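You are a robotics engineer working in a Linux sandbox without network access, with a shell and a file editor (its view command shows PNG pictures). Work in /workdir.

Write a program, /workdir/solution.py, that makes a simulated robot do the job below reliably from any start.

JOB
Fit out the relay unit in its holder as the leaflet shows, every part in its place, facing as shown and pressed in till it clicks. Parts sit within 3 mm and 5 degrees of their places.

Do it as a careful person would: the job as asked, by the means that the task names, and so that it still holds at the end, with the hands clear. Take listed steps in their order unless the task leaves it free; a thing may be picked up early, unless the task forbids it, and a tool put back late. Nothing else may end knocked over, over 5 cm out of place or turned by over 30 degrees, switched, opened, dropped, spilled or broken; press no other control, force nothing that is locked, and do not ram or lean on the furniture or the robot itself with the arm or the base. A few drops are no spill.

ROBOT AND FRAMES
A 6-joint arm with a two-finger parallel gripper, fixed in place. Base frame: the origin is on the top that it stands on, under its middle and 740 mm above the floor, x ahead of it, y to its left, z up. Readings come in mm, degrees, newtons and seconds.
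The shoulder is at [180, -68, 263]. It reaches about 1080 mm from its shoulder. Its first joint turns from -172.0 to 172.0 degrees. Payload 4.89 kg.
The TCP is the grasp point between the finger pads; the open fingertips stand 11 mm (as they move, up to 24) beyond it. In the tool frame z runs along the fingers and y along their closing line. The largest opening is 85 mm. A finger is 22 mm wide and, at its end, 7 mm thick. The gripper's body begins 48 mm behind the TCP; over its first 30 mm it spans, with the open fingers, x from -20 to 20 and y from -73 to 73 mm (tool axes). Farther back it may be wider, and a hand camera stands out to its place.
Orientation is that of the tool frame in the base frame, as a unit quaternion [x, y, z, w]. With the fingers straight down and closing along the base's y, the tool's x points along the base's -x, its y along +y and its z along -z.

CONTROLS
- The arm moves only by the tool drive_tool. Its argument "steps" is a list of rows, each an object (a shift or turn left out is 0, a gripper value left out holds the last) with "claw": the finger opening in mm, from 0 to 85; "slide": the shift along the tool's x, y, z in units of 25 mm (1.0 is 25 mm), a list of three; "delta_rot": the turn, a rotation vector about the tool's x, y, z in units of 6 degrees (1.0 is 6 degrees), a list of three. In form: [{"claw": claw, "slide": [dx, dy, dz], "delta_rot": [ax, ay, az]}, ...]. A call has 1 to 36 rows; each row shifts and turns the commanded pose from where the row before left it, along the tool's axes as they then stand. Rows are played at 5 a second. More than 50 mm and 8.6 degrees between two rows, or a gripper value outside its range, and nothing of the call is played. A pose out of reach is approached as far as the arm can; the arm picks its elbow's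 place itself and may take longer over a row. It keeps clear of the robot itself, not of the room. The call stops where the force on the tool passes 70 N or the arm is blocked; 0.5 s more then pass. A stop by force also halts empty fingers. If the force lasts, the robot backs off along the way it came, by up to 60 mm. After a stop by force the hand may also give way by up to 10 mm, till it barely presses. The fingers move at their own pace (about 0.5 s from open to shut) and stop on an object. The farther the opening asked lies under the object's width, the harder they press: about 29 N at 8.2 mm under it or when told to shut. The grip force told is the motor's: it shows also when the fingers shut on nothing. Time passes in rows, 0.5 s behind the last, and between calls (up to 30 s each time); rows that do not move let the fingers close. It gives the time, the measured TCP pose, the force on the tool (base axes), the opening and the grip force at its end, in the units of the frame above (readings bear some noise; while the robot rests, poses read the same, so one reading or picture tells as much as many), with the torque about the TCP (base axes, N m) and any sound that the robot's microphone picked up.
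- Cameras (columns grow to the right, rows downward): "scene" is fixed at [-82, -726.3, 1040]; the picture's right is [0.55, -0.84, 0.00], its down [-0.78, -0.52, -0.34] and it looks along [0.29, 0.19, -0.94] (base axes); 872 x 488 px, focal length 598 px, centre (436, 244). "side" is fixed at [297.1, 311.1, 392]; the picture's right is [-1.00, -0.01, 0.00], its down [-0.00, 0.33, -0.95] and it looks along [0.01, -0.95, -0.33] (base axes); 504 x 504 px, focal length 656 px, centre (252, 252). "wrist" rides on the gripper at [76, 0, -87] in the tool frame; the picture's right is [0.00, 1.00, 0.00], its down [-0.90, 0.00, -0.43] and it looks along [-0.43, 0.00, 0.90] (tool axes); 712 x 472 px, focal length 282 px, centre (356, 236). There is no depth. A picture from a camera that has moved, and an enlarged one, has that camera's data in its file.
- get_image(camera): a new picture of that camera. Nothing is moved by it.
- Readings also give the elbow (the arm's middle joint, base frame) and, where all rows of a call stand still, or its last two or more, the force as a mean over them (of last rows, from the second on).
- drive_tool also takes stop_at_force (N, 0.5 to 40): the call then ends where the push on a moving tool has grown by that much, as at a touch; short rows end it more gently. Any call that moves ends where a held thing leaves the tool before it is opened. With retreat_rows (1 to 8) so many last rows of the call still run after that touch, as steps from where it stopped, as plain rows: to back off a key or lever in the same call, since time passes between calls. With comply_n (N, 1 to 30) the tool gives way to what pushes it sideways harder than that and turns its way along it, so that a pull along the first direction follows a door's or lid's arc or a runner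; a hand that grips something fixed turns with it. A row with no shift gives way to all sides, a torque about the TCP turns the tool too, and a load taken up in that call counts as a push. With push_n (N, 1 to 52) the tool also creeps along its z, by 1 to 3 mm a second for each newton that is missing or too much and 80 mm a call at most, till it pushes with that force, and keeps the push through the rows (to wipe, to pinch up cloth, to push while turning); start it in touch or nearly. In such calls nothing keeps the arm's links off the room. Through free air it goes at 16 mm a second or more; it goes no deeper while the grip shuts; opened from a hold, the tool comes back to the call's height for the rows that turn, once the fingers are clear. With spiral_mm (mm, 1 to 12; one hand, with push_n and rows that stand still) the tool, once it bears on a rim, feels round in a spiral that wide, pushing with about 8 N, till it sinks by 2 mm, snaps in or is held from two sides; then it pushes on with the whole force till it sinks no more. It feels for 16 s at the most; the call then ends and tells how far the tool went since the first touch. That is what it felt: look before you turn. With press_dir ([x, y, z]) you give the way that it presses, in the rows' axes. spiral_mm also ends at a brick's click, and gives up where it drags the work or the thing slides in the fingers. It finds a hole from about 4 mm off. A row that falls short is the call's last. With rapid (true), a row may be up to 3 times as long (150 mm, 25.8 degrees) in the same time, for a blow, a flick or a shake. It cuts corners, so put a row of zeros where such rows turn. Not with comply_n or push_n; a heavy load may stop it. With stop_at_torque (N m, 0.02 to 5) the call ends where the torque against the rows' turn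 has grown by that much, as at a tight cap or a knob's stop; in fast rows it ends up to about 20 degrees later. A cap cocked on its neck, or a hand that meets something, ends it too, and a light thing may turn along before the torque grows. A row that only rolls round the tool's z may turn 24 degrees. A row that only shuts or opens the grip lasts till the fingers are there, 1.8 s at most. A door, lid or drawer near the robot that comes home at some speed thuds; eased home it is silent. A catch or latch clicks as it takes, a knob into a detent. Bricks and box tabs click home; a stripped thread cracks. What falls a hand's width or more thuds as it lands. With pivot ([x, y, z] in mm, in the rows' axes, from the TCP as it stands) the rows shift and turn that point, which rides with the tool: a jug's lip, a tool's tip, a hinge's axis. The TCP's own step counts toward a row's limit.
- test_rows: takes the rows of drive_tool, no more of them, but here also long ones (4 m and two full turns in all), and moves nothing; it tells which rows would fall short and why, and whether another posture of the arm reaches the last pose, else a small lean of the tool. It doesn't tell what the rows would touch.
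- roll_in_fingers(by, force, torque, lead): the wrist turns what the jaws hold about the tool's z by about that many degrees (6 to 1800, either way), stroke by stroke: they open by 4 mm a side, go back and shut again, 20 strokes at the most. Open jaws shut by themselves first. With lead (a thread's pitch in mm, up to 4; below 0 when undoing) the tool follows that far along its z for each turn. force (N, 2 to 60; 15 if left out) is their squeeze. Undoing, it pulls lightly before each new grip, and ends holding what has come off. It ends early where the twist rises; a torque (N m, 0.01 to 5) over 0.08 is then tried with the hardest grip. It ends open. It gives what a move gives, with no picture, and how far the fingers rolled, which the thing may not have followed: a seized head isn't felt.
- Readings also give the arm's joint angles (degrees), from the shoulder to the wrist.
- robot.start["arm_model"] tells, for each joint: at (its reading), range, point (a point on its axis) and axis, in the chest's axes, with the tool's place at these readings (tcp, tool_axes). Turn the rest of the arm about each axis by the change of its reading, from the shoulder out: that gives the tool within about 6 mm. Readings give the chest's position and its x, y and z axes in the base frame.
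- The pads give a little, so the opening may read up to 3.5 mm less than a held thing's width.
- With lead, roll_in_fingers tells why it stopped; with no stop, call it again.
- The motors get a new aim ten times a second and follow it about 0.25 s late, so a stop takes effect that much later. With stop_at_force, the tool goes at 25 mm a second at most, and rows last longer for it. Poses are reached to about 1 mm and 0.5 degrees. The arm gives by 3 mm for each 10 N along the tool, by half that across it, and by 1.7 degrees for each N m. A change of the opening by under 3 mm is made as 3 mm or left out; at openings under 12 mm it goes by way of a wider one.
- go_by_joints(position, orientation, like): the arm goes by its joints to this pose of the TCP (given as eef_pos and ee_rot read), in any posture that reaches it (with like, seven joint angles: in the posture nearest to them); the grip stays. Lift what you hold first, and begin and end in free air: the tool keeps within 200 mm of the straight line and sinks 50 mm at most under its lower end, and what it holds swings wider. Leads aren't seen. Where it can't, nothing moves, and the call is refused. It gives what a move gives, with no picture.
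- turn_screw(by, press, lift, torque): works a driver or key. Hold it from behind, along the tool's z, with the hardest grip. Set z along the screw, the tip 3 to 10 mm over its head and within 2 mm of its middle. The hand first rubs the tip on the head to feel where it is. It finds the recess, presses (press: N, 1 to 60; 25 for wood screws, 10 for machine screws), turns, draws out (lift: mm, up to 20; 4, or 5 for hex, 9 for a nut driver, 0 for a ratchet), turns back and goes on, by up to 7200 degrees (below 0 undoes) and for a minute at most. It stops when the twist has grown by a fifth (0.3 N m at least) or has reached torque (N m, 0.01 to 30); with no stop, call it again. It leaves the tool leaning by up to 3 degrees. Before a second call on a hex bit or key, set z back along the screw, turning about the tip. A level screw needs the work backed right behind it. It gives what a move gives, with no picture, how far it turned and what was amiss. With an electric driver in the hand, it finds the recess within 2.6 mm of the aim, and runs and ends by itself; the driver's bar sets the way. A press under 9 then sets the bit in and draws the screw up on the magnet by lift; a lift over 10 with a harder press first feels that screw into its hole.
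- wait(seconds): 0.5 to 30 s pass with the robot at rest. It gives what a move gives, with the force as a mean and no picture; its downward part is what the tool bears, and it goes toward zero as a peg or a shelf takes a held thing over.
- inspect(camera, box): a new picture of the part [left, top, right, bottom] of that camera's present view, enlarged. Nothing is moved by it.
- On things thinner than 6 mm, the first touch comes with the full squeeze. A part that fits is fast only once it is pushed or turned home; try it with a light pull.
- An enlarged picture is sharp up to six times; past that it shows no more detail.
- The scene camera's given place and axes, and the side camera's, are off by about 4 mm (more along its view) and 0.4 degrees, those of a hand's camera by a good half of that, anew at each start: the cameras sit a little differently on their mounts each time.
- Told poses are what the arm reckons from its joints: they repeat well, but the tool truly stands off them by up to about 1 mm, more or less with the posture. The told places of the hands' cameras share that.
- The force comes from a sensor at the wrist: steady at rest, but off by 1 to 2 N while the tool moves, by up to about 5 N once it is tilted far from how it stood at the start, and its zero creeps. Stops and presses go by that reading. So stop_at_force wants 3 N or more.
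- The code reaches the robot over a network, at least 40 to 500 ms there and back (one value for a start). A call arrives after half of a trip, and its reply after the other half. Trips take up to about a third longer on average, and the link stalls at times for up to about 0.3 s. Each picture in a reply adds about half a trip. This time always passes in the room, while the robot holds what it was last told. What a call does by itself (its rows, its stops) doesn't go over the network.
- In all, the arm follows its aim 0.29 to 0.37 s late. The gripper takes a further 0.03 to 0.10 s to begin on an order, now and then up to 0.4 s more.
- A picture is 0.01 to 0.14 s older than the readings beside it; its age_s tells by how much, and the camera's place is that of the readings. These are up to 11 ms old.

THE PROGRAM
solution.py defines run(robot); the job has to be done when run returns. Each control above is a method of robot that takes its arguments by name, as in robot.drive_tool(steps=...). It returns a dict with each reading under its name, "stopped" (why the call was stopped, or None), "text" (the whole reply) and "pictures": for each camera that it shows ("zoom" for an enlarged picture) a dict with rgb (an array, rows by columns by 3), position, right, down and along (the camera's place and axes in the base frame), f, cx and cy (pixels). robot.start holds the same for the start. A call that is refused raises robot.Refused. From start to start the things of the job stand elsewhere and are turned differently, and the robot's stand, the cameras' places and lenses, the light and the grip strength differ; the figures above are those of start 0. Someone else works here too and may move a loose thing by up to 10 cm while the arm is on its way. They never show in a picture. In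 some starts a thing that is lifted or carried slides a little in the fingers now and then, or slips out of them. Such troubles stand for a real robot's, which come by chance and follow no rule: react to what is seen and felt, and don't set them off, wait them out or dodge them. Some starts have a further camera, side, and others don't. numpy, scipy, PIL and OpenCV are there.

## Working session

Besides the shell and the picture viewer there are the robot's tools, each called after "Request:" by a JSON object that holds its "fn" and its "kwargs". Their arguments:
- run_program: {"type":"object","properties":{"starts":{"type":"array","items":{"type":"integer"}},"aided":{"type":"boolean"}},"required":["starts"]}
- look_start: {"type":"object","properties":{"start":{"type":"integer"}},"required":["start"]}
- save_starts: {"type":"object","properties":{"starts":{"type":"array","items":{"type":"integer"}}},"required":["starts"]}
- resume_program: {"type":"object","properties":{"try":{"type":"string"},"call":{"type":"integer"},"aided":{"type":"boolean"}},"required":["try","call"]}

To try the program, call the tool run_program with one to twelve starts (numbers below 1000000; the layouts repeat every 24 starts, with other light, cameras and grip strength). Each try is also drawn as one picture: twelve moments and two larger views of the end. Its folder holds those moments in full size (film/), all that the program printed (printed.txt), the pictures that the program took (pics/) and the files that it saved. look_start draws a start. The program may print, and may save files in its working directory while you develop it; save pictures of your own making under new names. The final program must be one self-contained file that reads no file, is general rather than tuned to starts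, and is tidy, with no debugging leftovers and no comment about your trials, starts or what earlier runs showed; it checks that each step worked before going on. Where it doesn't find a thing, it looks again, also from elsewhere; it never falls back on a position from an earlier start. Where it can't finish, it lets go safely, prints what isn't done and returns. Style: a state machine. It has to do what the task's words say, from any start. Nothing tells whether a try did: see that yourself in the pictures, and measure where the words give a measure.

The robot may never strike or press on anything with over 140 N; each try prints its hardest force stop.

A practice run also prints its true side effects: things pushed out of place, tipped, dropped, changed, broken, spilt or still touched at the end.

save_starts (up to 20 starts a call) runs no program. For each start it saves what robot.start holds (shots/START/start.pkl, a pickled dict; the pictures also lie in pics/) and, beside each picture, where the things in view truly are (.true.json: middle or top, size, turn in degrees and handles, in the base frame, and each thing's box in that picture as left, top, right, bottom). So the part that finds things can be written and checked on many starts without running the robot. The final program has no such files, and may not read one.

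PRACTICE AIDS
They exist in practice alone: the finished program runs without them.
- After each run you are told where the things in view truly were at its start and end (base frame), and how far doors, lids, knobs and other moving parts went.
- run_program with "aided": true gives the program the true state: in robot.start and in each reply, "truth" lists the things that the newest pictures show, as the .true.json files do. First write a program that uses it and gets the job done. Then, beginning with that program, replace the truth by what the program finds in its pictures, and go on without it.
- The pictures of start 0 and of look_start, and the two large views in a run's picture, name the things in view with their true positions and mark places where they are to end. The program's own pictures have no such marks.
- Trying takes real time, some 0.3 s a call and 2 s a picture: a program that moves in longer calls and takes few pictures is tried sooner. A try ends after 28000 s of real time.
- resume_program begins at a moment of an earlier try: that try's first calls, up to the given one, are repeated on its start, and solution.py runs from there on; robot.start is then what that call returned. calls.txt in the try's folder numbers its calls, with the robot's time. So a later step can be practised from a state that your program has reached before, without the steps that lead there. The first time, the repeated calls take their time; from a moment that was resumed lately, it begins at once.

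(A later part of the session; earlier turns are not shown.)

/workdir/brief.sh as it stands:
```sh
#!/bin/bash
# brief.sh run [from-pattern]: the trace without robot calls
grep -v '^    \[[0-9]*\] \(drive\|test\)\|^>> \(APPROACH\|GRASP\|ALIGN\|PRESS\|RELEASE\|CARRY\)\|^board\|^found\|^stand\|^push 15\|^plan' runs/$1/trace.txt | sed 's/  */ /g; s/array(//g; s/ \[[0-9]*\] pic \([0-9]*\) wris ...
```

Request:
{"fn": "run_program", "kwargs": {"starts": [180,139,158,40,186,164], "aided": true}}

```text
start 180: the program ran to its end; ended at 1493 s after 515 calls; force stops 0; side effects: probe scrap was pushed out of place; picture: runs/032_start180/film.png
truly, at the start (base frame, mm): power relay middle [321.0, 182.0, 18.0], turned 18.0 degrees; power relay middle [233.0, 163.0, 18.0], turned 2.0 degrees; power relay middle [306.0, 251.0, 18.0], turned 26.0 degrees; power relay middle [218.0, 231.0, 18.0], turned 7.0 degrees; blade fuse middle [853.0, 156.0, 17.0], turned 12.0 degrees; blade fuse middle [902.0, 166.0, 17.0], turned 12.0 degrees; terminal block middle [822.0, 209.0, 16.0], turned 20.0 degrees; terminal block middle [910.0, 227.0, 16.0], turned 6.0 degrees; supply block middle [810.0, 263.0, 16.0], turned 4.0 degrees; processor module middle [894.0, 280.0, 13.0], turned 17.0 degrees; heat sink middle [800.0, 314.0, 17.0], turned 24.0 degrees; buzzer middle [883.0, 331.0, 14.0], turned 12.0 degrees; relay guard middle [246.0, 316.0, 21.0], turned 14.0 degrees; relay unit middle [550.0, 273.0, 18.0], turned 0.0 degrees; relay kit tray middle [261.0, 246.0, 6.0], turned 12.0 degrees
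truly, at the end (base frame, mm): power relay middle [321.0, 182.0, 18.0], turned 18.0 degrees; power relay middle [233.0, 163.0, 18.0], turned 2.0 degrees; power relay middle [306.0, 251.0, 18.0], turned 26.0 degrees; power relay middle [218.0, 231.0, 18.0], turned 7.0 degrees; blade fuse middle [709.0, 217.0, 10.0], turned -178.0 degrees; blade fuse middle [902.0, 167.0, 17.0], turned 11.0 degrees; terminal block middle [822.0, 209.0, 16.0], turned 20.0 degrees; terminal block middle [910.0, 227.0, 16.0], turned 6.0 degrees; supply block middle [810.0, 263.0, 16.0], turned 4.0 degrees; processor module middle [894.0, 280.0, 13.0], turned 17.0 degrees; heat sink middle [800.0, 314.0, 17.0], turned 24.0 degrees; buzzer middle [883.0, 331.0, 14.0], turned 12.0 degrees; relay guard middle [246.0, 316.0, 21.0], turned 14.0 degrees; scrap tray middle [600.0, 46.0, 13.0], turned 5.0 degrees; fuse stand middle [878.0, 162.0, 9.0], turned 11.0 degrees; small parts tray middle [861.0, 240.0, 6.0], turned 12.0 degrees
Trouble in CARRY: the red fuse slipped from the fingers
Trouble in SEARCH: no red fuse is to be seen
Trouble in READ_RATING: the red fuse isn't where it was
Trouble in READ_RATING: the red fuse isn't where it was
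Trouble in READ_RATING: the red fuse isn't where it was
Trouble in READ_RATING: the red fuse isn't where it was
Trouble in READ_RATING: the red fuse isn't where it was
Trouble in READ_RATING: the red fuse isn't where it was
Trouble in READ_RATING: the red fuse isn't where it was
Trouble in READ_RATING: the red fuse isn't where it was
Trouble in READ_RATING: the red fuse isn't where it was
Not done: red fuse at F2, buzzer at B1, terminal block at X1, orange relay at K1, blue relay at K2, blue relay at K3, orange relay at K4, processor module at U1, yellow fuse at F1, heat sink at U2, terminal block at X2, supply block at X3, relay guard at rails

start 139: the program ran to its end; ended at 853 s after 306 calls; force stops 0; side effects: none; picture: runs/032_start139/film.png
truly, at the start (base frame, mm): power relay middle [164.0, -269.0, 18.0], turned -102.0 degrees; power relay middle [192.0, -183.0, 18.0], turned -118.0 degrees; power relay middle [230.0, -291.0, 18.0], turned -94.0 degrees; power relay middle [258.0, -205.0, 18.0], turned -113.0 degrees; blade fuse middle [110.0, -855.0, 17.0], turned -74.0 degrees; blade fuse middle [124.0, -903.0, 17.0], turned -74.0 degrees; terminal block middle [161.0, -820.0, 16.0], turned -66.0 degrees; terminal block middle [185.0, -907.0, 16.0], turned -80.0 degrees; supply block middle [214.0, -805.0, 16.0], turned -82.0 degrees; processor module middle [236.0, -887.0, 13.0], turned -69.0 degrees; heat sink middle [264.0, -791.0, 17.0], turned -62.0 degrees; buzzer middle [287.0, -873.0, 14.0], turned -74.0 degrees; relay guard middle [317.0, -272.0, 21.0], turned -106.0 degrees; relay unit middle [273.0, -550.0, 18.0], turned -90.0 degrees; leaflet middle [564.0, -488.0, 133.0], turned -89.0 degrees; relay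 kit tray middle [249.0, -250.0, 6.0], turned -108.0 degrees
truly, at the end (base frame, mm): power relay middle [164.0, -269.0, 18.0], turned -102.0 degrees; power relay middle [192.0, -183.0, 18.0], turned -118.0 degrees; power relay middle [230.0, -291.0, 18.0], turned -94.0 degrees; power relay middle [258.0, -205.0, 18.0], turned -113.0 degrees; blade fuse middle [190.0, -804.0, 7.0], turned -67.0 degrees; blade fuse middle [124.0, -903.0, 17.0], turned -75.0 degrees; terminal block middle [161.0, -820.0, 16.0], turned -66.0 degrees; terminal block middle [185.0, -907.0, 16.0], turned -80.0 degrees; supply block middle [213.0, -805.0, 16.0], turned -80.0 degrees; processor module middle [236.0, -887.0, 13.0], turned -69.0 degrees; heat sink middle [264.0, -791.0, 17.0], turned -62.0 degrees; buzzer middle [287.0, -873.0, 14.0], turned -74.0 degrees; relay guard middle [317.0, -272.0, 21.0], turned -106.0 degrees; small parts tray middle [194.0, -858.0, 6.0], turned -74.0 degrees; fuse stand middle [117.0, -879.0, 9.0], turned -75.0 degrees; relay unit middle [273.0, -550.0, 18.0], turned -90.0 degrees
Trouble in CARRY: the red fuse slipped from the fingers
Trouble in READ_RATING: the red fuse isn't where it was
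Trouble in READ_RATING: the red fuse isn't where it was
Trouble in READ_RATING: the red fuse isn't where it was
Trouble in READ_RATING: the red fuse isn't where it was
Trouble in READ_RATING: the red fuse isn't where it was
Trouble in READ_RATING: the red fuse isn't where it was
Trouble in READ_RATING: the red fuse isn't where it was
Trouble in READ_RATING: the red fuse isn't where it was
Trouble in READ_RATING: the red fuse isn't where it was
Trouble in READ_RATING: the red fuse isn't where it was
Trouble in READ_RATING: the red fuse isn't where it was
Trouble in READ_RATING: the red fuse isn't where it was
Trouble in READ_RATING: the red fuse isn't where it was
Trouble in READ_RATING: the red fuse isn't where it was
Trouble in READ_RATING: the red fuse isn't where it was
Not done: red fuse at F2, buzzer at B1, terminal block at X1, orange relay at K1, blue relay at K2, blue relay at K3, orange relay at K4, processor module at U1, yellow fuse at F1, heat sink at U2, terminal block at X2, supply block at X3, relay guard at rails

start 158: the program ran to its end; ended at 850 s after 319 calls; force stops 0; side effects: none; picture: runs/032_start158/film.png
truly, at the start (base frame, mm): power relay middle [219.0, -356.0, 18.0], turned -61.0 degrees; power relay middle [185.0, -272.0, 18.0], turned -77.0 degrees; power relay middle [284.0, -329.0, 18.0], turned -53.0 degrees; power relay middle [249.0, -246.0, 18.0], turned -72.0 degrees; blade fuse middle [117.0, -871.0, 17.0], turned -100.0 degrees; blade fuse middle [108.0, -920.0, 17.0], turned -100.0 degrees; terminal block middle [178.0, -862.0, 16.0], turned -92.0 degrees; terminal block middle [162.0, -950.0, 16.0], turned -106.0 degrees; supply block middle [232.0, -872.0, 16.0], turned -108.0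 degrees; processor module middle [217.0, -955.0, 13.0], turned -95.0 degrees; heat sink middle [283.0, -881.0, 17.0], turned -88.0 degrees; buzzer middle [268.0, -964.0, 14.0], turned -100.0 degrees; relay guard middle [338.0, -258.0, 21.0], turned -65.0 degrees; fuse stand middle [112.0, -896.0, 9.0], turned -100.0 degrees
truly, at the end (base frame, mm): power relay middle [219.0, -356.0, 18.0], turned -61.0 degrees; power relay middle [185.0, -272.0, 18.0], turned -77.0 degrees; power relay middle [284.0, -329.0, 18.0], turned -53.0 degrees; power relay middle [249.0, -246.0, 18.0], turned -72.0 degrees; blade fuse middle [102.0, -600.0, 3.0], turned -91.0 degrees; blade fuse middle [108.0, -920.0, 17.0], turned -100.0 degrees; terminal block middle [178.0, -862.0, 16.0], turned -92.0 degrees; terminal block middle [162.0, -950.0, 16.0], turned -106.0 degrees; supply block middle [232.0, -872.0, 16.0], turned -108.0 degrees; processor module middle [217.0, -955.0, 13.0], turned -95.0 degrees; heat sink middle [283.0, -881.0, 17.0], turned -88.0 degrees; buzzer middle [268.0, -964.0, 14.0], turned -100.0 degrees; relay guard middle [338.0, -258.0, 21.0], turned -65.0 degrees; relay unit middle [274.0, -600.0, 18.0], turned -90.0 degrees; fuse stand middle [112.0, -896.0, 9.0], turned -100.0 degrees; small parts tray middle [191.0, -910.0, 6.0], turned -100.0 degrees
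Trouble in CARRY: the red fuse slipped from the fingers
Trouble in CARRY: stopped in row 7: the held thing left the tool; the commanded pose is now the measured one
Trouble in GRASP: the grip on the red fuse is amiss
Trouble in GRASP: the red fuse isn't between the fingers
Trouble in GRASP: the red fuse isn't between the fingers
Trouble in GRASP: the red fuse isn't between the fingers
Trouble in GRASP: the grip on the red fuse is amiss
Trouble in GRASP: the red fuse isn't between the fingers
Trouble in GRASP: the red fuse isn't between the fingers
Trouble in GRASP: the red fuse isn't between the fingers
Not done: red fuse at F2, buzzer at B1, terminal block at X1, orange relay at K1, blue relay at K2, blue relay at K3, orange relay at K4, processor module at U1, yellow fuse at F1, heat sink at U2, terminal block at X2, supply block at X3, relay guard at rails

start 40: the program ran to its end; ended at 836 s after 455 calls; force stops 0; side effects: none; picture: runs/032_start40/film.png
truly, at the start (base frame, mm): power relay middle [170.0, -331.0, 18.0], turned -80.0 degrees; power relay middle [163.0, -241.0, 18.0], turned -96.0 degrees; power relay middle [240.0, -326.0, 18.0], turned -72.0 degrees; power relay middle [233.0, -236.0, 18.0], turned -91.0 degrees; blade fuse middle [210.0, -842.0, 17.0], turned -78.0 degrees; blade fuse middle [221.0, -891.0, 17.0], turned -78.0 degrees; terminal block middle [263.0, -810.0, 16.0], turned -70.0 degrees; terminal block middle [282.0, -898.0, 16.0], turned -84.0 degrees; supply block middle [317.0, -798.0, 16.0], turned -86.0 degrees; processor module middle [335.0, -881.0, 13.0], turned -73.0 degrees; heat sink middle [367.0, -787.0, 17.0], turned -66.0 degrees; buzzer middle [386.0, -870.0, 14.0], turned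 -78.0 degrees; relay guard middle [313.0, -276.0, 21.0], turned -84.0 degrees; leaflet middle [557.0, -479.0, 133.0], turned -83.0 degrees; relay unit middle [273.0, -550.0, 18.0], turned -90.0 degrees; relay kit tray middle [241.0, -281.0, 6.0], turned -86.0 degrees
truly, at the end (base frame, mm): power relay middle [170.0, -331.0, 18.0], turned -80.0 degrees; power relay middle [163.0, -241.0, 18.0], turned -96.0 degrees; power relay middle [240.0, -326.0, 18.0], turned -72.0 degrees; power relay middle [233.0, -236.0, 18.0], turned -91.0 degrees; blade fuse middle [101.0, -550.0, 3.0], turned 45.0 degrees; blade fuse middle [221.0, -890.0, 17.0], turned -78.0 degrees; terminal block middle [262.0, -809.0, 16.0], turned -70.0 degrees; terminal block middle [282.0, -898.0, 16.0], turned -84.0 degrees; supply block middle [317.0, -798.0, 16.0], turned -86.0 degrees; processor module middle [335.0, -881.0, 13.0], turned -73.0 degrees; heat sink middle [367.0, -787.0, 17.0], turned -66.0 degrees; buzzer middle [386.0, -870.0, 14.0], turned -78.0 degrees; relay guard middle [313.0, -276.0, 21.0], turned -84.0 degrees; relay unit middle [273.0, -550.0, 18.0], turned -90.0 degrees; relay kit tray middle [241.0, -281.0, 6.0], turned -86.0 degrees; fuse stand middle [216.0, -866.0, 9.0], turned -78.0 degrees
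Trouble in OVERVIEW: the relay unit and both trays don't show
Trouble in CARRY: the red fuse slipped from the fingers
Trouble in CARRY: stopped in row 5: the held thing left the tool; the commanded pose is now the measured one
Not done: red fuse at F2, buzzer at B1, terminal block at X1, orange relay at K1, blue relay at K2, blue relay at K3, orange relay at K4, processor module at U1, yellow fuse at F1, heat sink at U2, terminal block at X2, supply block at X3, relay guard at rails

start 186: the program ran to its end; ended at 750 s after 342 calls; force stops 0; side effects: none; picture: runs/032_start186/film.png
truly, at the start (base frame, mm): power relay middle [177.0, -329.0, 18.0], turned -84.0 degrees; power relay middle [177.0, -239.0, 18.0], turned -100.0 degrees; power relay middle [247.0, -329.0, 18.0], turned -76.0 degrees; power relay middle [247.0, -239.0, 18.0], turned -95.0 degrees; blade fuse middle [111.0, -767.0, 17.0], turned -122.0 degrees; blade fuse middle [85.0, -809.0, 17.0], turned -122.0 degrees; terminal block middle [171.0, -781.0, 16.0], turned -114.0 degrees; terminal block middle [123.0, -857.0, 16.0], turned -128.0 degrees; supply block middle [218.0, -810.0, 16.0], turned -130.0 degrees; processor module middle [172.0, -882.0, 13.0], turned -117.0 degrees; heat sink middle [262.0, -838.0, 17.0], turned -110.0 degrees; buzzer middle [216.0, -910.0, 14.0], turned -122.0 degrees; relay guard middle [324.0, -284.0, 21.0], turned -88.0 degrees; relay unit middle [273.0, -550.0, 18.0], turned -90.0 degrees; fuse stand middle [98.0, -788.0, 9.0], turned -122.0 degrees; relay kit tray middle [252.0, -284.0, 6.0], turned -90.0 degrees
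truly, at the end (base frame, mm): power relay middle [177.0, -329.0, 18.0], turned -84.0 degrees; power relay middle [177.0, -239.0, 18.0], turned -100.0 degrees; power relay middle [247.0, -329.0, 18.0], turned -76.0 degrees; power relay middle [247.0, -239.0, 18.0], turned -95.0 degrees; blade fuse middle [140.0, -614.0, 3.0], turned -95.0 degrees; blade fuse middle [85.0, -809.0, 17.0], turned -122.0 degrees; terminal block middle [171.0, -781.0, 16.0], turned -114.0 degrees; terminal block middle [123.0, -857.0, 16.0], turned -128.0 degrees; supply block middle [218.0, -810.0, 16.0], turned -130.0 degrees; processor module middle [172.0, -882.0, 13.0], turned -117.0 degrees; heat sink middle [262.0, -838.0, 17.0], turned -110.0 degrees; buzzer middle [216.0, -910.0, 14.0], turned -122.0 degrees; relay guard middle [324.0, -284.0, 21.0], turned -88.0 degrees; relay unit middle [273.0, -550.0, 18.0], turned -90.0 degrees; fuse stand middle [98.0, -788.0, 9.0], turned -122.0 degrees; small parts tray middle [166.0, -831.0, 6.0], turned -122.0 degrees
Trouble in CARRY: the red fuse slipped from the fingers
Trouble in GRASP: the grip on the red fuse is amiss
Trouble in GRASP: the grip on the red fuse is amiss
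Trouble in GRASP: the grip on the red fuse is amiss
Trouble in GRASP: the grip on the red fuse is amiss
Trouble in GRASP: the grip on the red fuse is amiss
Trouble in GRASP: the grip on the red fuse is amiss
Trouble in GRASP: the grip on the red fuse is amiss
Trouble in GRASP: the grip on the red fuse is amiss
Trouble in GRASP: the grip on the red fuse is amiss
Not done: red fuse at F2, buzzer at B1, terminal block at X1, orange relay at K1, blue relay at K2, blue relay at K3, orange relay at K4, processor module at U1, yellow fuse at F1, heat sink at U2, terminal block at X2, supply block at X3, relay guard at rails

start 164: the program ran to its end; ended at 374 s after 176 calls; force stops 0; side effects: none; picture: runs/032_start164/film.png
truly, at the start (base frame, mm): power relay middle [172.0, -321.0, 18.0], turned -77.0 degrees; power relay middle [161.0, -231.0, 18.0], turned -93.0 degrees; power relay middle [241.0, -312.0, 18.0], turned -69.0 degrees; power relay middle [230.0, -223.0, 18.0], turned -88.0 degrees; blade fuse middle [93.0, -832.0, 17.0], turned -92.0 degrees; blade fuse middle [92.0, -882.0, 17.0], turned -92.0 degrees; terminal block middle [152.0, -814.0, 16.0], turned -84.0 degrees; terminal block middle [149.0, -904.0, 16.0], turned -98.0 degrees; supply block middle [207.0, -815.0, 16.0], turned -100.0 degrees; processor module middle [204.0, -900.0, 13.0], turned -87.0 degrees; heat sink middle [259.0, -817.0, 17.0], turned -80.0 degrees; buzzer middle [256.0, -902.0, 14.0], turned -92.0 degrees; relay guard middle [312.0, -258.0, 21.0], turned -81.0 degrees; relay unit middle [223.0, -550.0, 18.0], turned -90.0 degrees; relay kit tray middle [241.0, -267.0, 6.0], turned -83.0 degrees; leaflet middle [503.0, -573.0, 133.0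], turned -89.0 degrees
truly, at the end (base frame, mm): power relay middle [172.0, -321.0, 18.0], turned -77.0 degrees; power relay middle [241.0, -312.0, 18.0], turned -69.0 degrees; power relay middle [230.0, -223.0, 18.0], turned -88.0 degrees; blade fuse middle [113.0, -945.0, 7.0], turned 103.0 degrees; blade fuse middle [92.0, -883.0, 17.0], turned -92.0 degrees; terminal block middle [152.0, -815.0, 16.0], turned -84.0 degrees; terminal block middle [150.0, -905.0, 16.0], turned -96.0 degrees; supply block middle [206.0, -816.0, 16.0], turned -99.0 degrees; processor module middle [204.0, -901.0, 13.0], turned -86.0 degrees; heat sink middle [258.0, -818.0, 17.0], turned -79.0 degrees; buzzer middle [256.0, -902.0, 14.0], turned -91.0 degrees; relay guard middle [312.0, -258.0, 21.0], turned -81.0 degrees; fuse stand middle [92.0, -858.0, 9.0], turned -92.0 degrees; small parts tray middle [172.0, -860.0, 6.0], turned -91.0 degrees; relay unit middle [223.0, -550.0, 18.0], turned -90.0 degrees
Trouble in CARRY: the red fuse slipped from the fingers
Trouble in SEARCH: no red fuse is to be seen
Trouble in GRASP: the grip on the red fuse is amiss
Trouble in GRASP: the grip on the red fuse is amiss
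Trouble in DRAG: no way to get at the red fuse
Not done: red fuse at F2, buzzer at B1, terminal block at X1, orange relay at K1, blue relay at K2, blue relay at K3, orange relay at K4, processor module at U1, yellow fuse at F1, heat sink at U2, terminal block at X2, supply block at X3, relay guard at rails
```

```bash
cd /workdir && ./brief.sh 032_start180 170 | awk '/MISHAP/{f=1} f' | head -64; head -9 runs/032_start40/trace.txt | tail -2
```

```text
MISHAP [744.99 219.27 63.29 -2.27 21.76 11.78] 21.96730828666376
Trouble in CARRY: the red fuse slipped from the fingers
>> RECOVER F2
>> CHOOSE F2
>> SEARCH F2
#13 search [(0.67, [708., 217., 13.])), (0.67, [708., 217., 13.])), (0.64, [708., 216., 13.])), (0.64, [708., 216., 13.])), (0.6, [707., 216., 13.])), (0.56, [713., 220.,
#14 #15 #16 close 0.78 [ 707.78 216.74 -7.1 0.37 0.63 -177.55] [-0. -0.01 1. ] -7.138697906229703
#17 search [(0.65, [708., 216., 13.])), (0.61, [708., 216., 13.])), (0.61, [708., 216., 13.])), (0.6, [708., 215., 13.])), (0.6, [708., 215., 13.])), (0.55, [708., 215., 
#18 search [(0.59, [710., 216., 13.])), (0.59, [710., 216., 13.])), (0.59, [707., 216., 13.])), (0.59, [707., 216., 13.])), (0.58, [707., 216., 14.])), (0.58, [707., 216.
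#19 search []
#20 search [(0.35, [721., 214., 13.])), (0.35, [721., 214., 13.]))]
#21 search []
#22 search []
#23 search [(0.41, [519., 481., 13.])), (0.41, [519., 481., 13.])), (0.41, [513., 474., 36.])), (0.41, [513., 474., 36.])), (0.41, [519., 480., 13.])), (0.41, [519., 480.
#24 #25 #26 close 0.19 [515.73 474.71 24.93 -13.03 -6.28 123.71] [-0.12 -0.16 0.98] 23.98872040776264
#27 search []
#28 search []
#29 search []
Trouble in SEARCH: no red fuse is to be seen
>> SURVEY F2
#30 tray [860.52 238.32 -1.64 -0.13 0.43 12.02]
#31 tray [260.27 244.09 -1.84 0. -0.2 12.51]
>> CHOOSE F2
>> SEARCH F2
#32 search [(0.77, [711., 217., 36.])), (0.77, [711., 217., 36.])), (0.77, [709., 217., 13.])), (0.77, [714., 217., 36.])), (0.77, [714., 217., 36.])), (0.76, [708., 217.
#33 #34 #35 close 0.87 [707.72 216.62 -6.94 0.45 0.17 2.49] [-0. 0.01 1. ] -6.9636606050399
#36 search [(0.67, [709., 216., 13.])), (0.58, [710., 218., 16.])), (0.54, [711., 217., 14.])), (0.54, [711., 217., 14.])), (0.52, [709., 218., 13.])), (0.52, [709., 218.
#37 search [(0.7, [710., 217., 13.])), (0.7, [710., 217., 13.])), (0.7, [710., 217., 13.])), (0.7, [710., 217., 13.])), (0.69, [710., 217., 13.])), (0.69, [710., 217., 13
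#38 search [(0.51, [712., 209., 16.])), (0.33, [710., 209., 14.])), (0.33, [710., 209., 14.]))]
#39 search [(0.41, [706., 218., 13.])), (0.41, [704., 219., 16.])), (0.37, [699., 222., 36.])), (0.37, [699., 222., 36.])), (0.37, [696., 222., 40.])), (0.36, [710., 218.
#40 #41 #42 close 0.78 [ 708.2 216.34 -7.22 1.43 -0.59 -177.73] [-0.02 0.01 1. ] -7.3361008698453425
#43 search []
#44 search []
#45 search []
#46 search []
#47 search []
#48 search []
#49 search [(0.86, [-96., 284., 17.])), (0.83, [-80., 284., 17.])), (0.82, [-63., 284., 17.])), (0.8, [-105., 283., 14.])), (0.78, [-63., 283., 14.])), (0.67, [-57., 173.
#50 #51 #52 close 0.43 [ -84.5 283.43 2.43 -7.25 -6.55 -178.86] [0.08 0.07 0.99] 1.8128650258616434
#53 #54 #55 close 0.52 [-58.46 285.7 3.5 14.99 2.14 -0.29] [-0.04 0.26 0.97] 3.123159338207115
>> CHOOSE F2
>> READ_RATING F2
#56 hover 0.35 [-5.44 -1.79 -0.89 0.03 0.06 -0.38]
Trouble in READ_RATING: the red fuse isn't where it was
>> RECOVER F2
>> CHOOSE F2
>> SEARCH F2
#57 search [(0.64, [-150., 284., 13.])), (0.64, [-150., 284., 13.])), (0.64, [-140., 284., 14.])), (0.59, [-142., 285., 16.])), (0.58, [-134., 285., 16.])), (0.58, [-134.
#58 #59 #60 close 0.47 [-143.89 285.64 26.23 176.41 -1.5 -2.46] [-0.03 0.06 -1. ] 6.8457594399306
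>> CHOOSE F2
>> FIND_ROOM F2
#61 clutter 0.42604324
>> CHOOSE F2
grasp red fuse [-143.89 285.64 26.23 -1.52 -178.31 5.55] pitch 62 -30 yaw -1 w 5.4 z [-19.3 0. 1.61] last False goal up [-1. -0. 0.]
#62 hover 0.45 [ 2.9 -1.26 0.15 -0.01 -0.17 -2.63]
#63 at 0.6 [ 0.69 0.65 -0.02 -0.04 0.06 0.99] tool off [-0.11 0.09 -0.54 1.08 -0.24 -0.34]
>> SET_DOWN F2
#64 held 0.46 [-1.5 0.3 1. ] [ -0.3 -23.8 -0. ]
down [-8.55 0.02 -0.49 0.14 -0.12 0.26]
>> CHOOSE F2
>> READ_RATING F2
#65 hover 0.26 [ -3.87 -2.51 -10.05 -1.03 -0.06 0. ]
Trouble in READ_RATING: the red fuse isn't where it was
>> RECOVER F2
    [5] pic 2 wrist f282 (1.3s)
board 0.5163705348968506 trays (0.6109752058982849, 0.4954695701599121)
```

View /workdir/runs/032_start180/film.png

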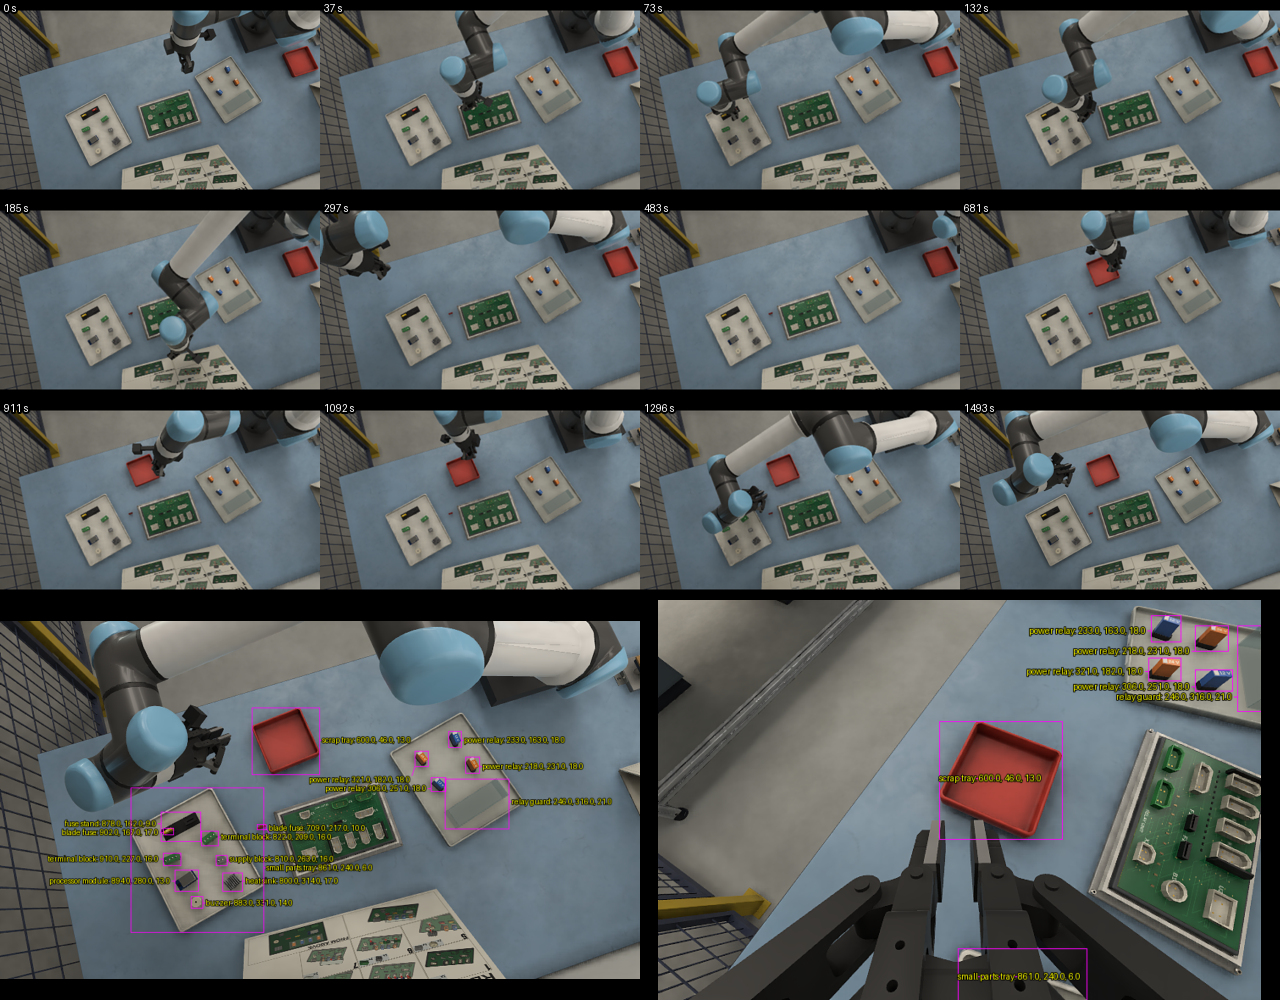

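```bash
cd /workdir && for r in 139 186; do echo == $r; ./brief.sh 032_start$r 150 | awk '/MISHAP/{f=1} f' | grep -v 'RECOVER\|CHOOSE\|SEARCH F2' | head -22; done; echo == 40;  ./brief.sh 032_start40 150 | awk '/MISHAP/{f=1} f' | grep -v 'RECOVER\|CHOOSE\|SEARCH F2' | head -52
```

```text
== 139
MISHAP [ 197.54 -720.81 80.5 -7.81 -10.95 -74.02] -12.89452547481459
Trouble in CARRY: the red fuse slipped from the fingers
#13 search [(0.64, [ 194., -772., 30.])), (0.64, [ 192., -775., 7.])), (0.64, [ 194., -772., 30.])), (0.64, [ 192., -775., 7.])), (0.64, [ 194., -772.
#14 #15 #16 close 0.9 [ 200.08 -770.85 6.94 82.51 -51.35 -53.37] [-0.05 1. -0.04] 2.9470772329337263
>> READ_RATING F2
#17 hover 0.82 [ 0.07 0.52 -0.48 0.15 -0.18 0.08]
nought -1
>> FIND_ROOM F2
#18 clutter 0.42599154
>> DRAG F2
drag [ 191.79 -774.33 33.03 23.49 -178.46 -0. ] 0 [ -0. -30. 0.]
#19 search [(0.86, [ 191., -804., 6.])), (0.86, [ 191., -804., 6.])), (0.86, [ 191., -804., 6.])), (0.85, [ 191., -804., 6.])), (0.67, [ 195., -810., 
#20 #21 #22 close 0.85 [ 199.65 -800.21 6.46 -55.93 -88.56 82.3 ] [ 0.05 -1. -0.04] 2.525934798289601
>> READ_RATING F2
#23 hover 0.14 [ 2.85 0.5 -3.59 0.17 -3.77 -0.09]
Trouble in READ_RATING: the red fuse isn't where it was
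#24 search [(0.86, [ 191., -804., 6.])), (0.86, [ 191., -804., 6.])), (0.84, [ 191., -804., 6.])), (0.84, [ 191., -804., 6.])), (0.68, [ 193., -810., 
#25 #26 #27 close 0.84 [ 199.5 -800.37 6.43 -55.64 -88.08 82.63] [ 0.05 -1. -0.03] 2.677048911344682
>> READ_RATING F2
#28 hover 0.15 [ 0.45 -2. -0.29 0.19 -3.83 -0.06]
Trouble in READ_RATING: the red fuse isn't where it was
#29 search [(0.82, [ 191., -804., 6.])), (0.82, [ 191., -804., 6.])), (0.82, [ 191., -804., 6.])), (0.81, [ 191., -804., 6.])), (0.66, [ 194., -810., 
== 186
MISHAP [ 241.89 -595.38 65.19 27.88 15.56 -119.81] 26.123663081063377
Trouble in CARRY: the red fuse slipped from the fingers
#13 search [(0.98, [ 293., -596., 30.])), (0.98, [ 293., -596., 30.])), (0.98, [ 293., -596., 30.])), (0.98, [ 293., -596., 30.])), (0.68, [ 288., -60
#14 #15 #16 close 0.86 [ 303.22 -594.35 22.2 73.24 -64.48 -61.62] [ 0.02 1. -0.02] 18.897859512631868
>> READ_RATING F2
#17 hover 0.86 [-0.03 0.22 -0.71 0.2 0.48 -0.09]
nought -1
>> FIND_ROOM F2
#18 clutter 0.27144054
>> DRAG F2
drag [ 295.64 -599.81 50.79 102.01 132.95 -13.43] -15 [-15.59 9. 0. ]
#19 search [(0.94, [ 286., -591., 30.])), (0.94, [ 286., -591., 30.])), (0.94, [ 286., -591., 30.])), (0.94, [ 286., -591., 30.])), (0.65, [ 280., -59
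#20 #21 #22 close 0.92 [ 295.05 -589.26 22.39 -64.99 -76.22 76.78] [-0.01 -1. -0. ] 19.549248729268218
>> READ_RATING F2
#23 hover 0.85 [-0.04 0.13 0.34 0.2 0.12 -0.03]
nought -1
grasp red fuse [ 294.72 -589.36 22.26 73.09 -62.42 -61.74] pitch 25 25 yaw 10 w 19.0 z [ 0. 25.53 7.47] last False goal up [-0. 1. -0.]
#24 hover 0.98 [-0.15 0.45 -0.26 -0.03 0.2 0. ]
#25 at 0.97 [-0.19 -0.08 0.06 0.01 0.19 -0. ] tool off [-0.52 -0.09 -0.65 0.39 -0.1 0.07]
>> SET_DOWN F2
#26 held 0.99 [-0.1 -0.2 0.4] [-0.1 0.6 0.3]
down [ 0.13 0.57 -0.32 0.04 0.16 0.22]
== 40
MISHAP [ 245.03 -640.44 77.17 -11.46 -13.75 -77.07] -16.946869060052208
Trouble in CARRY: the red fuse slipped from the fingers
#16 search [(0.86, [ 282., -820., 13.])), (0.86, [ 282., -820., 13.])), (0.86, [ 282., -820., 13.])), (0.86, [ 282., -820., 13.])), (0.66, [ 281., -80
#17 #18 #19 close 0.82 [ 284.3 -829.78 13.62 -77.71 63.29 78.23] [-1. 0. 0.] 4.12766415595272
>> READ_RATING F2
#20 hover 0.9 [-0.67 0.38 -0.22 -0.25 0.01 0.01]
nought 1
>> FIND_ROOM F2
#21 clutter 0.37217054
grasp red fuse [ 284.72 -829.92 12.95 -60.62 -74.09 -60.53] pitch 0 0 yaw -78 w 5.4 z [16.93 0. 0.75] last False goal up [ 1. -0. 0.]
#22 hover 0.9 [-0.05 -0.11 -0.45 -0.27 0.07 -0.03]
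#23 at 0.93 [ 0. 0.01 -0.26 0.11 0.01 -0.05] tool off [ 0.48 0. 0.31 0.1 0.13 -0.13]
Trouble in CARRY: stopped in row 5: the held thing left the tool; the commanded pose is now the measured one
#24 search [(0.84, [ 311., -843., 6.])), (0.81, [ 310., -843., 6.])), (0.81, [ 310., -843., 6.])), (0.81, [ 310., -843., 7.])), (0.48, [ 303., -834., 
#25 #26 #27 close 0.92 [ 313.78 -852.4 6.02 -87.65 -15.13 15. ] [ 0.01 -1. 0.02] 3.4299785394760884
>> READ_RATING F2
#28 hover 0.93 [-0.06 0.45 -0.59 -0.12 -0.08 0.1 ]
nought 1
grasp red fuse [ 313.92 -852.96 5.56 -87.78 -15.14 15.12] pitch 1 0 yaw -71 w 19.0 z [ 0. -23.85 12.75] last False goal up [ 0. -1. 0.]
#29 hover 0.95 [-0.06 0.17 0.03 0.04 0.09 0.01]
#30 at 0.94 [ 0.05 -0.12 -0.5 -0.02 0.04 0.02] tool off [ 0.56 -0.25 0.67 0.37 -0.07 -0.13]
>> SET_DOWN F2
#31 held 0.99 [-0. -0.3 0. ] [ 0.1 -0.4 -0.2]
down [-0.53 0.88 -0.66 -0.08 -0.16 -0.16]
grasp red fuse [ 107.52 -554.53 3.3 -84.74 -35.24 35.19] pitch 0 0 yaw -45 w 19.0 z [ 0. -23.1 12.75] last False goal up [ 0. -1. 0.]
#32 hover 0.86 [-0.33 0.44 0.55 -0.05 -0.15 -0. ]
#33 at 0.87 [ 0.13 0.16 0.02 0.01 -0.29 0. ] tool off [ 0.22 0.19 0.09 -0.23 -0.08 0.22]
>> SET_DOWN F2
#34 held 0.99 [ 0. 0.3 -0. ] [-0.1 0.6 0.4]
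down [-0.24 0.48 -0.12 0.16 0.05 -0.34]
grasp red fuse [ 107.52 -554.53 3.3 -84.74 -35.24 35.19] pitch 0 0 yaw -45 w 19.0 z [ 0. -23.1 12.75] last False goal up [ 0. -1. 0.]
#35 hover 0.86 [-0.37 0.43 0.04 -0.03 0.25 0.02]
#36 at 0.87 [ 0. 0.07 -0.24 0.01 -0.16 0. ] tool off [-0.05 -0.43 -0.15 0.25 0.48 0.22]
>> SET_DOWN F2
#37 held 0.99 [ 0. -0.4 0. ] [0.1 0.5 0. ]
down [ 0.07 0.44 -0.54 0.08 -0.32 -0.3 ]
grasp red fuse [ 107.52 -554.53 3.3 -84.74 -35.24 35.19] pitch 0 0 yaw -45 w 19.0 z [ 0. -23.1 12.75] last False goal up [ 0. -1. 0.]
#38 hover 0.86 [-0.2 0.46 -0.38 -0.03 -0.33 -0.01]
#39 at 0.88 [ 0.13 0.09 -0.11 0. -0.04 -0. ] tool off [ 0.46 0.02 -0.75 -0.02 -0.16 0.15]
>> SET_DOWN F2
#40 held 1.0 [0.1 0.1 0. ] [-0.1 0.6 0.2]
down [-0.32 0.34 0.08 0.03 -0.11 0.05]
grasp red fuse [ 107.52 -554.53 3.3 -84.74 -35.24 35.19] pitch 0 0 yaw -45 w 19.0 z [ 0. -23.1 12.75] last False goal up [ 0. -1. 0.]
#41 hover 0.86 [ 2.79 0.49 0.13 -0.05 -0.44 0. ]
#42 at 0.87 [ 0.09 0.09 -0.25 0.01 -0.17 -0.01] tool off [-0.09 -0.69 0.04 -0.07 -0.13 -0.1 ]
>> SET_DOWN F2
#43 held 0.99 [ 0. -0.5 -0. ] [0.1 0.6 0.1]
down [-0.06 0.53 -0.4 0.15 0.07 -0.05]
grasp red fuse [ 107.52 -554.53 3.3 -84.74 -35.24 35.19] pitch 0 0 yaw -45 w 19.0 z [ 0. -23.1 12.75] last False goal up [ 0. -1. 0.]
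#44 hover 0.86 [ 0.07 0.45 -0.04 -0.04 0.06 0. ]
#45 at 0.88 [-0. 0.13 -0.24 0.06 0.02 -0. ] tool off [ 0.32 0.26 -0.58 0. -0.22 -0.21]
>> SET_DOWN F2
```

```bash
cd /workdir && grep '^plan' runs/032_start40/trace.txt | head -12 | tr '\n' ';'; echo; grep -v '^    \[[0-9]*\] \(pic\)' runs/032_start40/trace.txt | sed 's/  */ /g' | awk '/^down/{n++} n==1' | cut -c1-230 | head -14;  echo == 186; ./brief.sh 032_start186 150 | awk '/^down/{f=1} f' | grep -v 'RECOVER\|CHOOSE\|SEARCH F2' | head -24; grep -A1 '^at ' runs/032_start186/trace.txt | grep drive | sed 's/  */ /g' | cut -c1-120; echo == 158;  ./brief.sh 032_start158 150 | awk '/MISHAP/{f=1} f' | grep -v 'RECOVER\|CHOOSE\|SEARCH F2\|search\|READ_R\|nought' | head -44
```

```text
plan 7.1 2;plan 33.0 42;plan 36.5 42;plan 21.7 42;plan 31.9 42;plan 21.7 42;plan 31.9 42;plan 21.7 42;plan 31.9 42;plan 21.7 42;plan 31.9 42;plan 21.7 42;
down [-0.53 0.88 -0.66 -0.08 -0.16 -0.16]
 [101] drive_tool 3 t233.7 p[98.8, -547.2, 24.8] F[-0.1, 0.2, 0.5] op28.1/0.0 (1.2s)
 [102] drive_tool 3 t235.2 p[98.9, -547.3, 89.3] F[-0.3, -0.1, -0.6] op28.1/0.0 (1.0s)
>> CHOOSE F2
plan 21.7 42
 [103] test_rows 20 tNone pNone FNone opNone/None would fall short: row 4, 5, 6, 7, 8, 9, 10, 11, 12, 13, 14, 15 (row 4: the arm would meet (6.2s)
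plan 31.9 42
 [104] test_rows 6 tNone pNone FNone opNone/None every row is in reach (0.8s)
grasp red fuse [ 107.52 -554.53 3.3 -84.74 -35.24 35.19] pitch 0 0 yaw -45 w 19.0 z [ 0. -23.1 12.75] last False goal up [ 0. -1. 0.]
>> APPROACH F2
 [105] drive_tool 2 t242.9 p[99.9, -546.8, 84.1] F[-0.5, 0.2, -0.1] op28.1/0.0 (0.8s)
hover 0.86 [-0.33 0.44 0.55 -0.05 -0.15 -0. ]
>> GRASP F2
 [107] drive_tool 4 t245.2 p[98.7, -546.7, 51.2] F[-0.4, -0.1, 0.0] op28.1/0.1 (1.1s)
== 186
down [ 0.13 0.57 -0.32 0.04 0.16 0.22]
grasp red fuse [ 109.47 -555.45 2.38 41.83 -100.94 -100.78] pitch 0 0 yaw -45 w 19.0 z [ 0. 24.6 12.75] last False goal up [-0. 1. -0.]
#27 hover 0.84 [ 0.89 -0.25 -0.28 -0.02 0.93 -0.03]
#28 at 0.87 [ 0.1 -0.05 -0.02 -0.06 -0.13 -0. ] tool off [-0.19 -0.04 -0.51 0.18 -0.15 -0.3 ]
Trouble in GRASP: the grip on the red fuse is amiss
#29 search [(0.83, [ 106., -546., 6.])), (0.83, [ 106., -546., 6.])), (0.82, [ 106., -546., 6.])), (0.81, [ 107., -546., 6.])), (0.59, [ 109., -544., 
#30 #31 #32 close 0.78 [ 112.54 -552.7 1.84 -82.57 -31.83 36.03] [-0.03 -1. 0.06] -0.7110879244745139
>> READ_RATING F2
#33 hover 0.87 [-0.16 0.14 0.44 -0.2 0.37 -0.14]
nought -1
grasp red fuse [ 112.1 -552.49 1.73 37.83 -98.78 -103.46] pitch -2 -5 yaw -47 w 19.0 z [ 0. 25.02 11.93] last False goal up [-0. 1. -0.]
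#34 hover 0.85 [-0.01 -0.11 -0.09 0.08 0.07 -0.06]
#35 at 0.88 [-0.21 0.1 -0.1 0.09 0.14 -0.02] tool off [ 0.19 -0.59 -0.23 0.09 -0.21 0.37]
Trouble in GRASP: the grip on the red fuse is amiss
#36 search [(0.78, [ 102., -550., 6.])), (0.78, [ 102., -550., 7.])), (0.77, [ 103., -550., 7.])), (0.77, [ 103., -550., 7.])), (0.49, [ 104., -551., 
#37 #38 #39 close 0.84 [ 107.84 -556.88 1.61 38.93 -99.6 -105.34] [-0.01 1. 0.05] -0.8344361409980849
>> READ_RATING F2
#40 hover 0.88 [ 0.19 -0.04 -0.06 -0.22 -0.39 0.02]
nought -1
grasp red fuse [ 108.02 -556.81 1.65 39.32 -99.57 -104.92] pitch -2 -5 yaw -47 w 19.0 z [ 0. 25.02 11.93] last False goal up [-0. 1. -0.]
#41 hover 0.86 [ 0.02 -0.07 -0.11 0.09 -0.27 -0.02]
#42 at 0.88 [ 0.09 0.13 -0.15 0.09 -0.12 0.01] tool off [ 0.64 0.28 -0.09 0.01 -0.15 0.02]
Trouble in GRASP: the grip on the red fuse is amiss
#43 search [(0.76, [ 111., -547., 7.])), (0.76, [ 111., -547., 7.])), (0.76, [ 111., -547., 7.])), (0.76, [ 111., -547., 7.])), (0.66, [ 111., -548., 
 [36] drive_tool 3 t67.3 p[111.1, -766.3, 41.2] F[0.3, -0.3, 1.0] op5.3/41.0 (2.3s)
 [87] drive_tool 3 t209.1 p[287.8, -591.1, 48.5] F[-0.3, -0.9, 0.6] op18.7/44.2 (1.3s)
 [101] drive_tool 3 t233.3 p[99.9, -548.4, 28.9] F[0.6, 0.7, 5.7] op0.0/33.9 (1.1s)
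 [128] drive_tool 3 t290.3 p[104.9, -545.8, 29.0] F[-0.3, 0.8, 5.8] op0.0/33.9 (1.8s)
 [155] drive_tool 3 t345.1 p[99.9, -549.6, 28.7] F[0.2, 1.6, 6.3] op0.0/33.8 (1.3s)
 [181] drive_tool 3 t401.9 p[108.3, -545.5, 26.1] F[-0.2, -0.3, 0.4] op18.7/43.4 (1.1s)
 [195] drive_tool 3 t426.4 p[100.1, -547.6, 28.5] F[0.1, 1.4, 6.7] op0.0/34.1 (1.3s)
 [222] drive_tool 3 t488.3 p[102.8, -545.5, 26.4] F[0.3, -0.2, 0.7] op18.7/43.8 (1.3s)
 [236] drive_tool 3 t510.8 p[99.3, -548.5, 28.7] F[1.3, 0.6, 5.9] op0.0/34.0 (1.1s)
 [263] drive_tool 3 t574.1 p[98.1, -547.6, 28.9] F[0.6, 0.8, 6.8] op0.0/33.8 (1.9s)
 [290] drive_tool 3 t632.4 p[93.6, -560.0, 28.7] F[0.5, 0.5, 5.2] op0.0/34.2 (1.6s)
 [316] drive_tool 3 t689.0 p[97.9, -556.2, 26.8] F[0.3, -0.6, 0.3] op0.0/35.2 (1.2s)
 [340] drive_tool 3 t746.4 p[136.6, -620.5, 28.7] F[0.1, 0.1, 3.7] op0.0/33.6 (1.4s)
== 158
MISHAP [ 225.61 -678.79 83.65 27.53 23.02 -97.38] 31.530830929432504
Trouble in CARRY: the red fuse slipped from the fingers
#14 #15 #16 close 0.89 [ 181.72 -780.51 2.64 -30.15 112.22 -107.62] [-0.01 -1. -0.04] -0.9007942951138945
#17 hover 0.8 [-0.03 0.15 -0.2 0.08 0.4 -0.03]
>> FIND_ROOM F2
#18 clutter 0.35643077
grasp red fuse [ 181.63 -780.32 2.5 89.94 23.87 23.91] pitch 2 0 yaw -60 w 19.0 z [ 0. 23.85 0.75] last False goal up [ 0. 1. -0.]
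#19 hover 0.9 [-0.1 -0.11 0.44 -0.01 0.65 -0.05]
#20 at 0.92 [ 0.05 -0.09 0.13 0.02 -0.2 -0. ] tool off [ 0.19 -0.54 -0.17 0.05 0.03 -0.1 ]
Trouble in CARRY: stopped in row 7: the held thing left the tool; the commanded pose is now the measured one
#22 #23 #24 close 0.88 [ 92.3 -744.08 2.59 -50.61 92.52 -91.13] [-0.01 -1. -0.01] -0.382624019744346
#25 hover 0.83 [-0.52 0.38 -0.27 0.24 0.71 -0.05]
grasp red fuse [ 92.34 -743.49 2.22 -50.06 92.77 -91.81] pitch 0 0 yaw -33 w 19.0 z [ 0. -24.6 12.75] last False goal up [-0. -1. -0.]
#26 hover 0.88 [ 0.6 0.24 0.43 0.01 -0.91 -0.03]
#27 at 0.92 [-0.07 0.02 0.06 -0.01 -0.26 -0.02] tool off [ 0.39 0.1 -0.51 0.05 0.33 0.19]
Trouble in GRASP: the grip on the red fuse is amiss
#29 #30 #31 close 0.88 [ 74.07 -713.9 3.18 -43.34 104.73 -100.56] [ 0.03 -1. -0.05] -0.7481375120625562
#32 hover 0.71 [-0.35 0.45 -0.23 0.34 -0.47 0.04]
grasp red fuse [ 74.14 -713.49 2.73 -43.53 104.09 -100.48] pitch -2 -5 yaw -46 w 19.0 z [ 0. -25.28 16.56] last False goal up [-0. -1. -0.]
#33 hover 0.89 [ 0.47 0.11 0.61 -0.02 0.62 0.07]
#34 at 0.94 [-0.06 0.02 -0.15 0.03 0.05 0.04] tool off [-0.06 -0.23 0.44 0.24 -0.23 -0.28]
>> SET_DOWN F2
#35 held 0.99 [-0.1 -0.4 0.1] [-0. -0.7 0.4]
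down [ 0.38 0.15 -0.03 0.04 -0.39 0.04]
grasp red fuse [ 91.02 -598.66 2.92 -69.29 69.45 -69.29] pitch 60 -30 yaw 0 w 19.0 z [ 0. -20.07 29.52] last True goal up [-0. -0. 1.]
#36 hover 0.95 [-0.7 0.24 -0.01 0.07 -0.63 -0. ]
#37 at 0.78 [ 0.07 0.07 0.14 0.02 -0.05 -0.01] tool off [ 6.71 -0.05 -3.68 -0.08 -0.26 0.25]
Trouble in GRASP: the red fuse isn't between the fingers
#39 #40 #41 close 0.86 [ 90.87 -597.69 2.67 -70.42 69.59 -68.78] [ 0.01 -1. -0.02] -0.41523579035932334
#42 hover 0.86 [ 0.04 0.18 -0.24 0.18 -0.25 0.04]
grasp red fuse [ 90.63 -597.73 2.49 -70.38 69.29 -68.65] pitch 1 0 yaw 1 w 19.0 z [ 0. -24.6 12.75] last False goal up [-0. -1. -0.]
#43 hover 0.88 [0.08 0.18 0.15 0.01 0.42 0. ]
#44 at 0.92 [ 0.13 -0.01 0.4 0.02 -0.09 0.01] tool off [ 0.78 0.16 -0.09 0. -0.01 0.14]
>> SET_DOWN F2
#45 held 0.99 [0. 0. 0.] [ 0. 0.3 -0.1]
down [ 0.18 0.49 -0.2 -0.06 -0.12 0.28]
grasp red fuse [ 91.02 -598.66 2.92 -69.29 69.45 -69.29] pitch 60 -30 yaw 0 w 19.0 z [ 0. -20.07 29.52] last True goal up [-0. -0. 1.]
#46 hover 0.94 [ 0.24 0.3 -0.37 0.06 -0.16 -0.01]
#47 at 0.78 [ 0.18 0.1 0.2 0.02 -0.04 -0.01] tool off [ 7.24 -1.2 -4.07 -0.02 0.27 -0.17]
Trouble in GRASP: the red fuse isn't between the fingers
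#49 #50 #51 close 0.83 [ 90.58 -598.73 2.91 -69.88 70.26 -68.57] [-0. -1. -0.02] -0.20451313709511654
#52 hover 0.86 [-0.22 0.42 -0.19 0.21 -0.07 -0.03]
grasp red fuse [ 90.38 -598.5 2.5 -69.78 70.05 -68.64] pitch 61 -30 yaw 0 w 19.0 z [ 0. -20.45 30.17] last True goal up [-0. -0. 1.]
#53 hover 0.95 [ 0.52 0.06 0.18 0.09 -0.05 -0. ]
```

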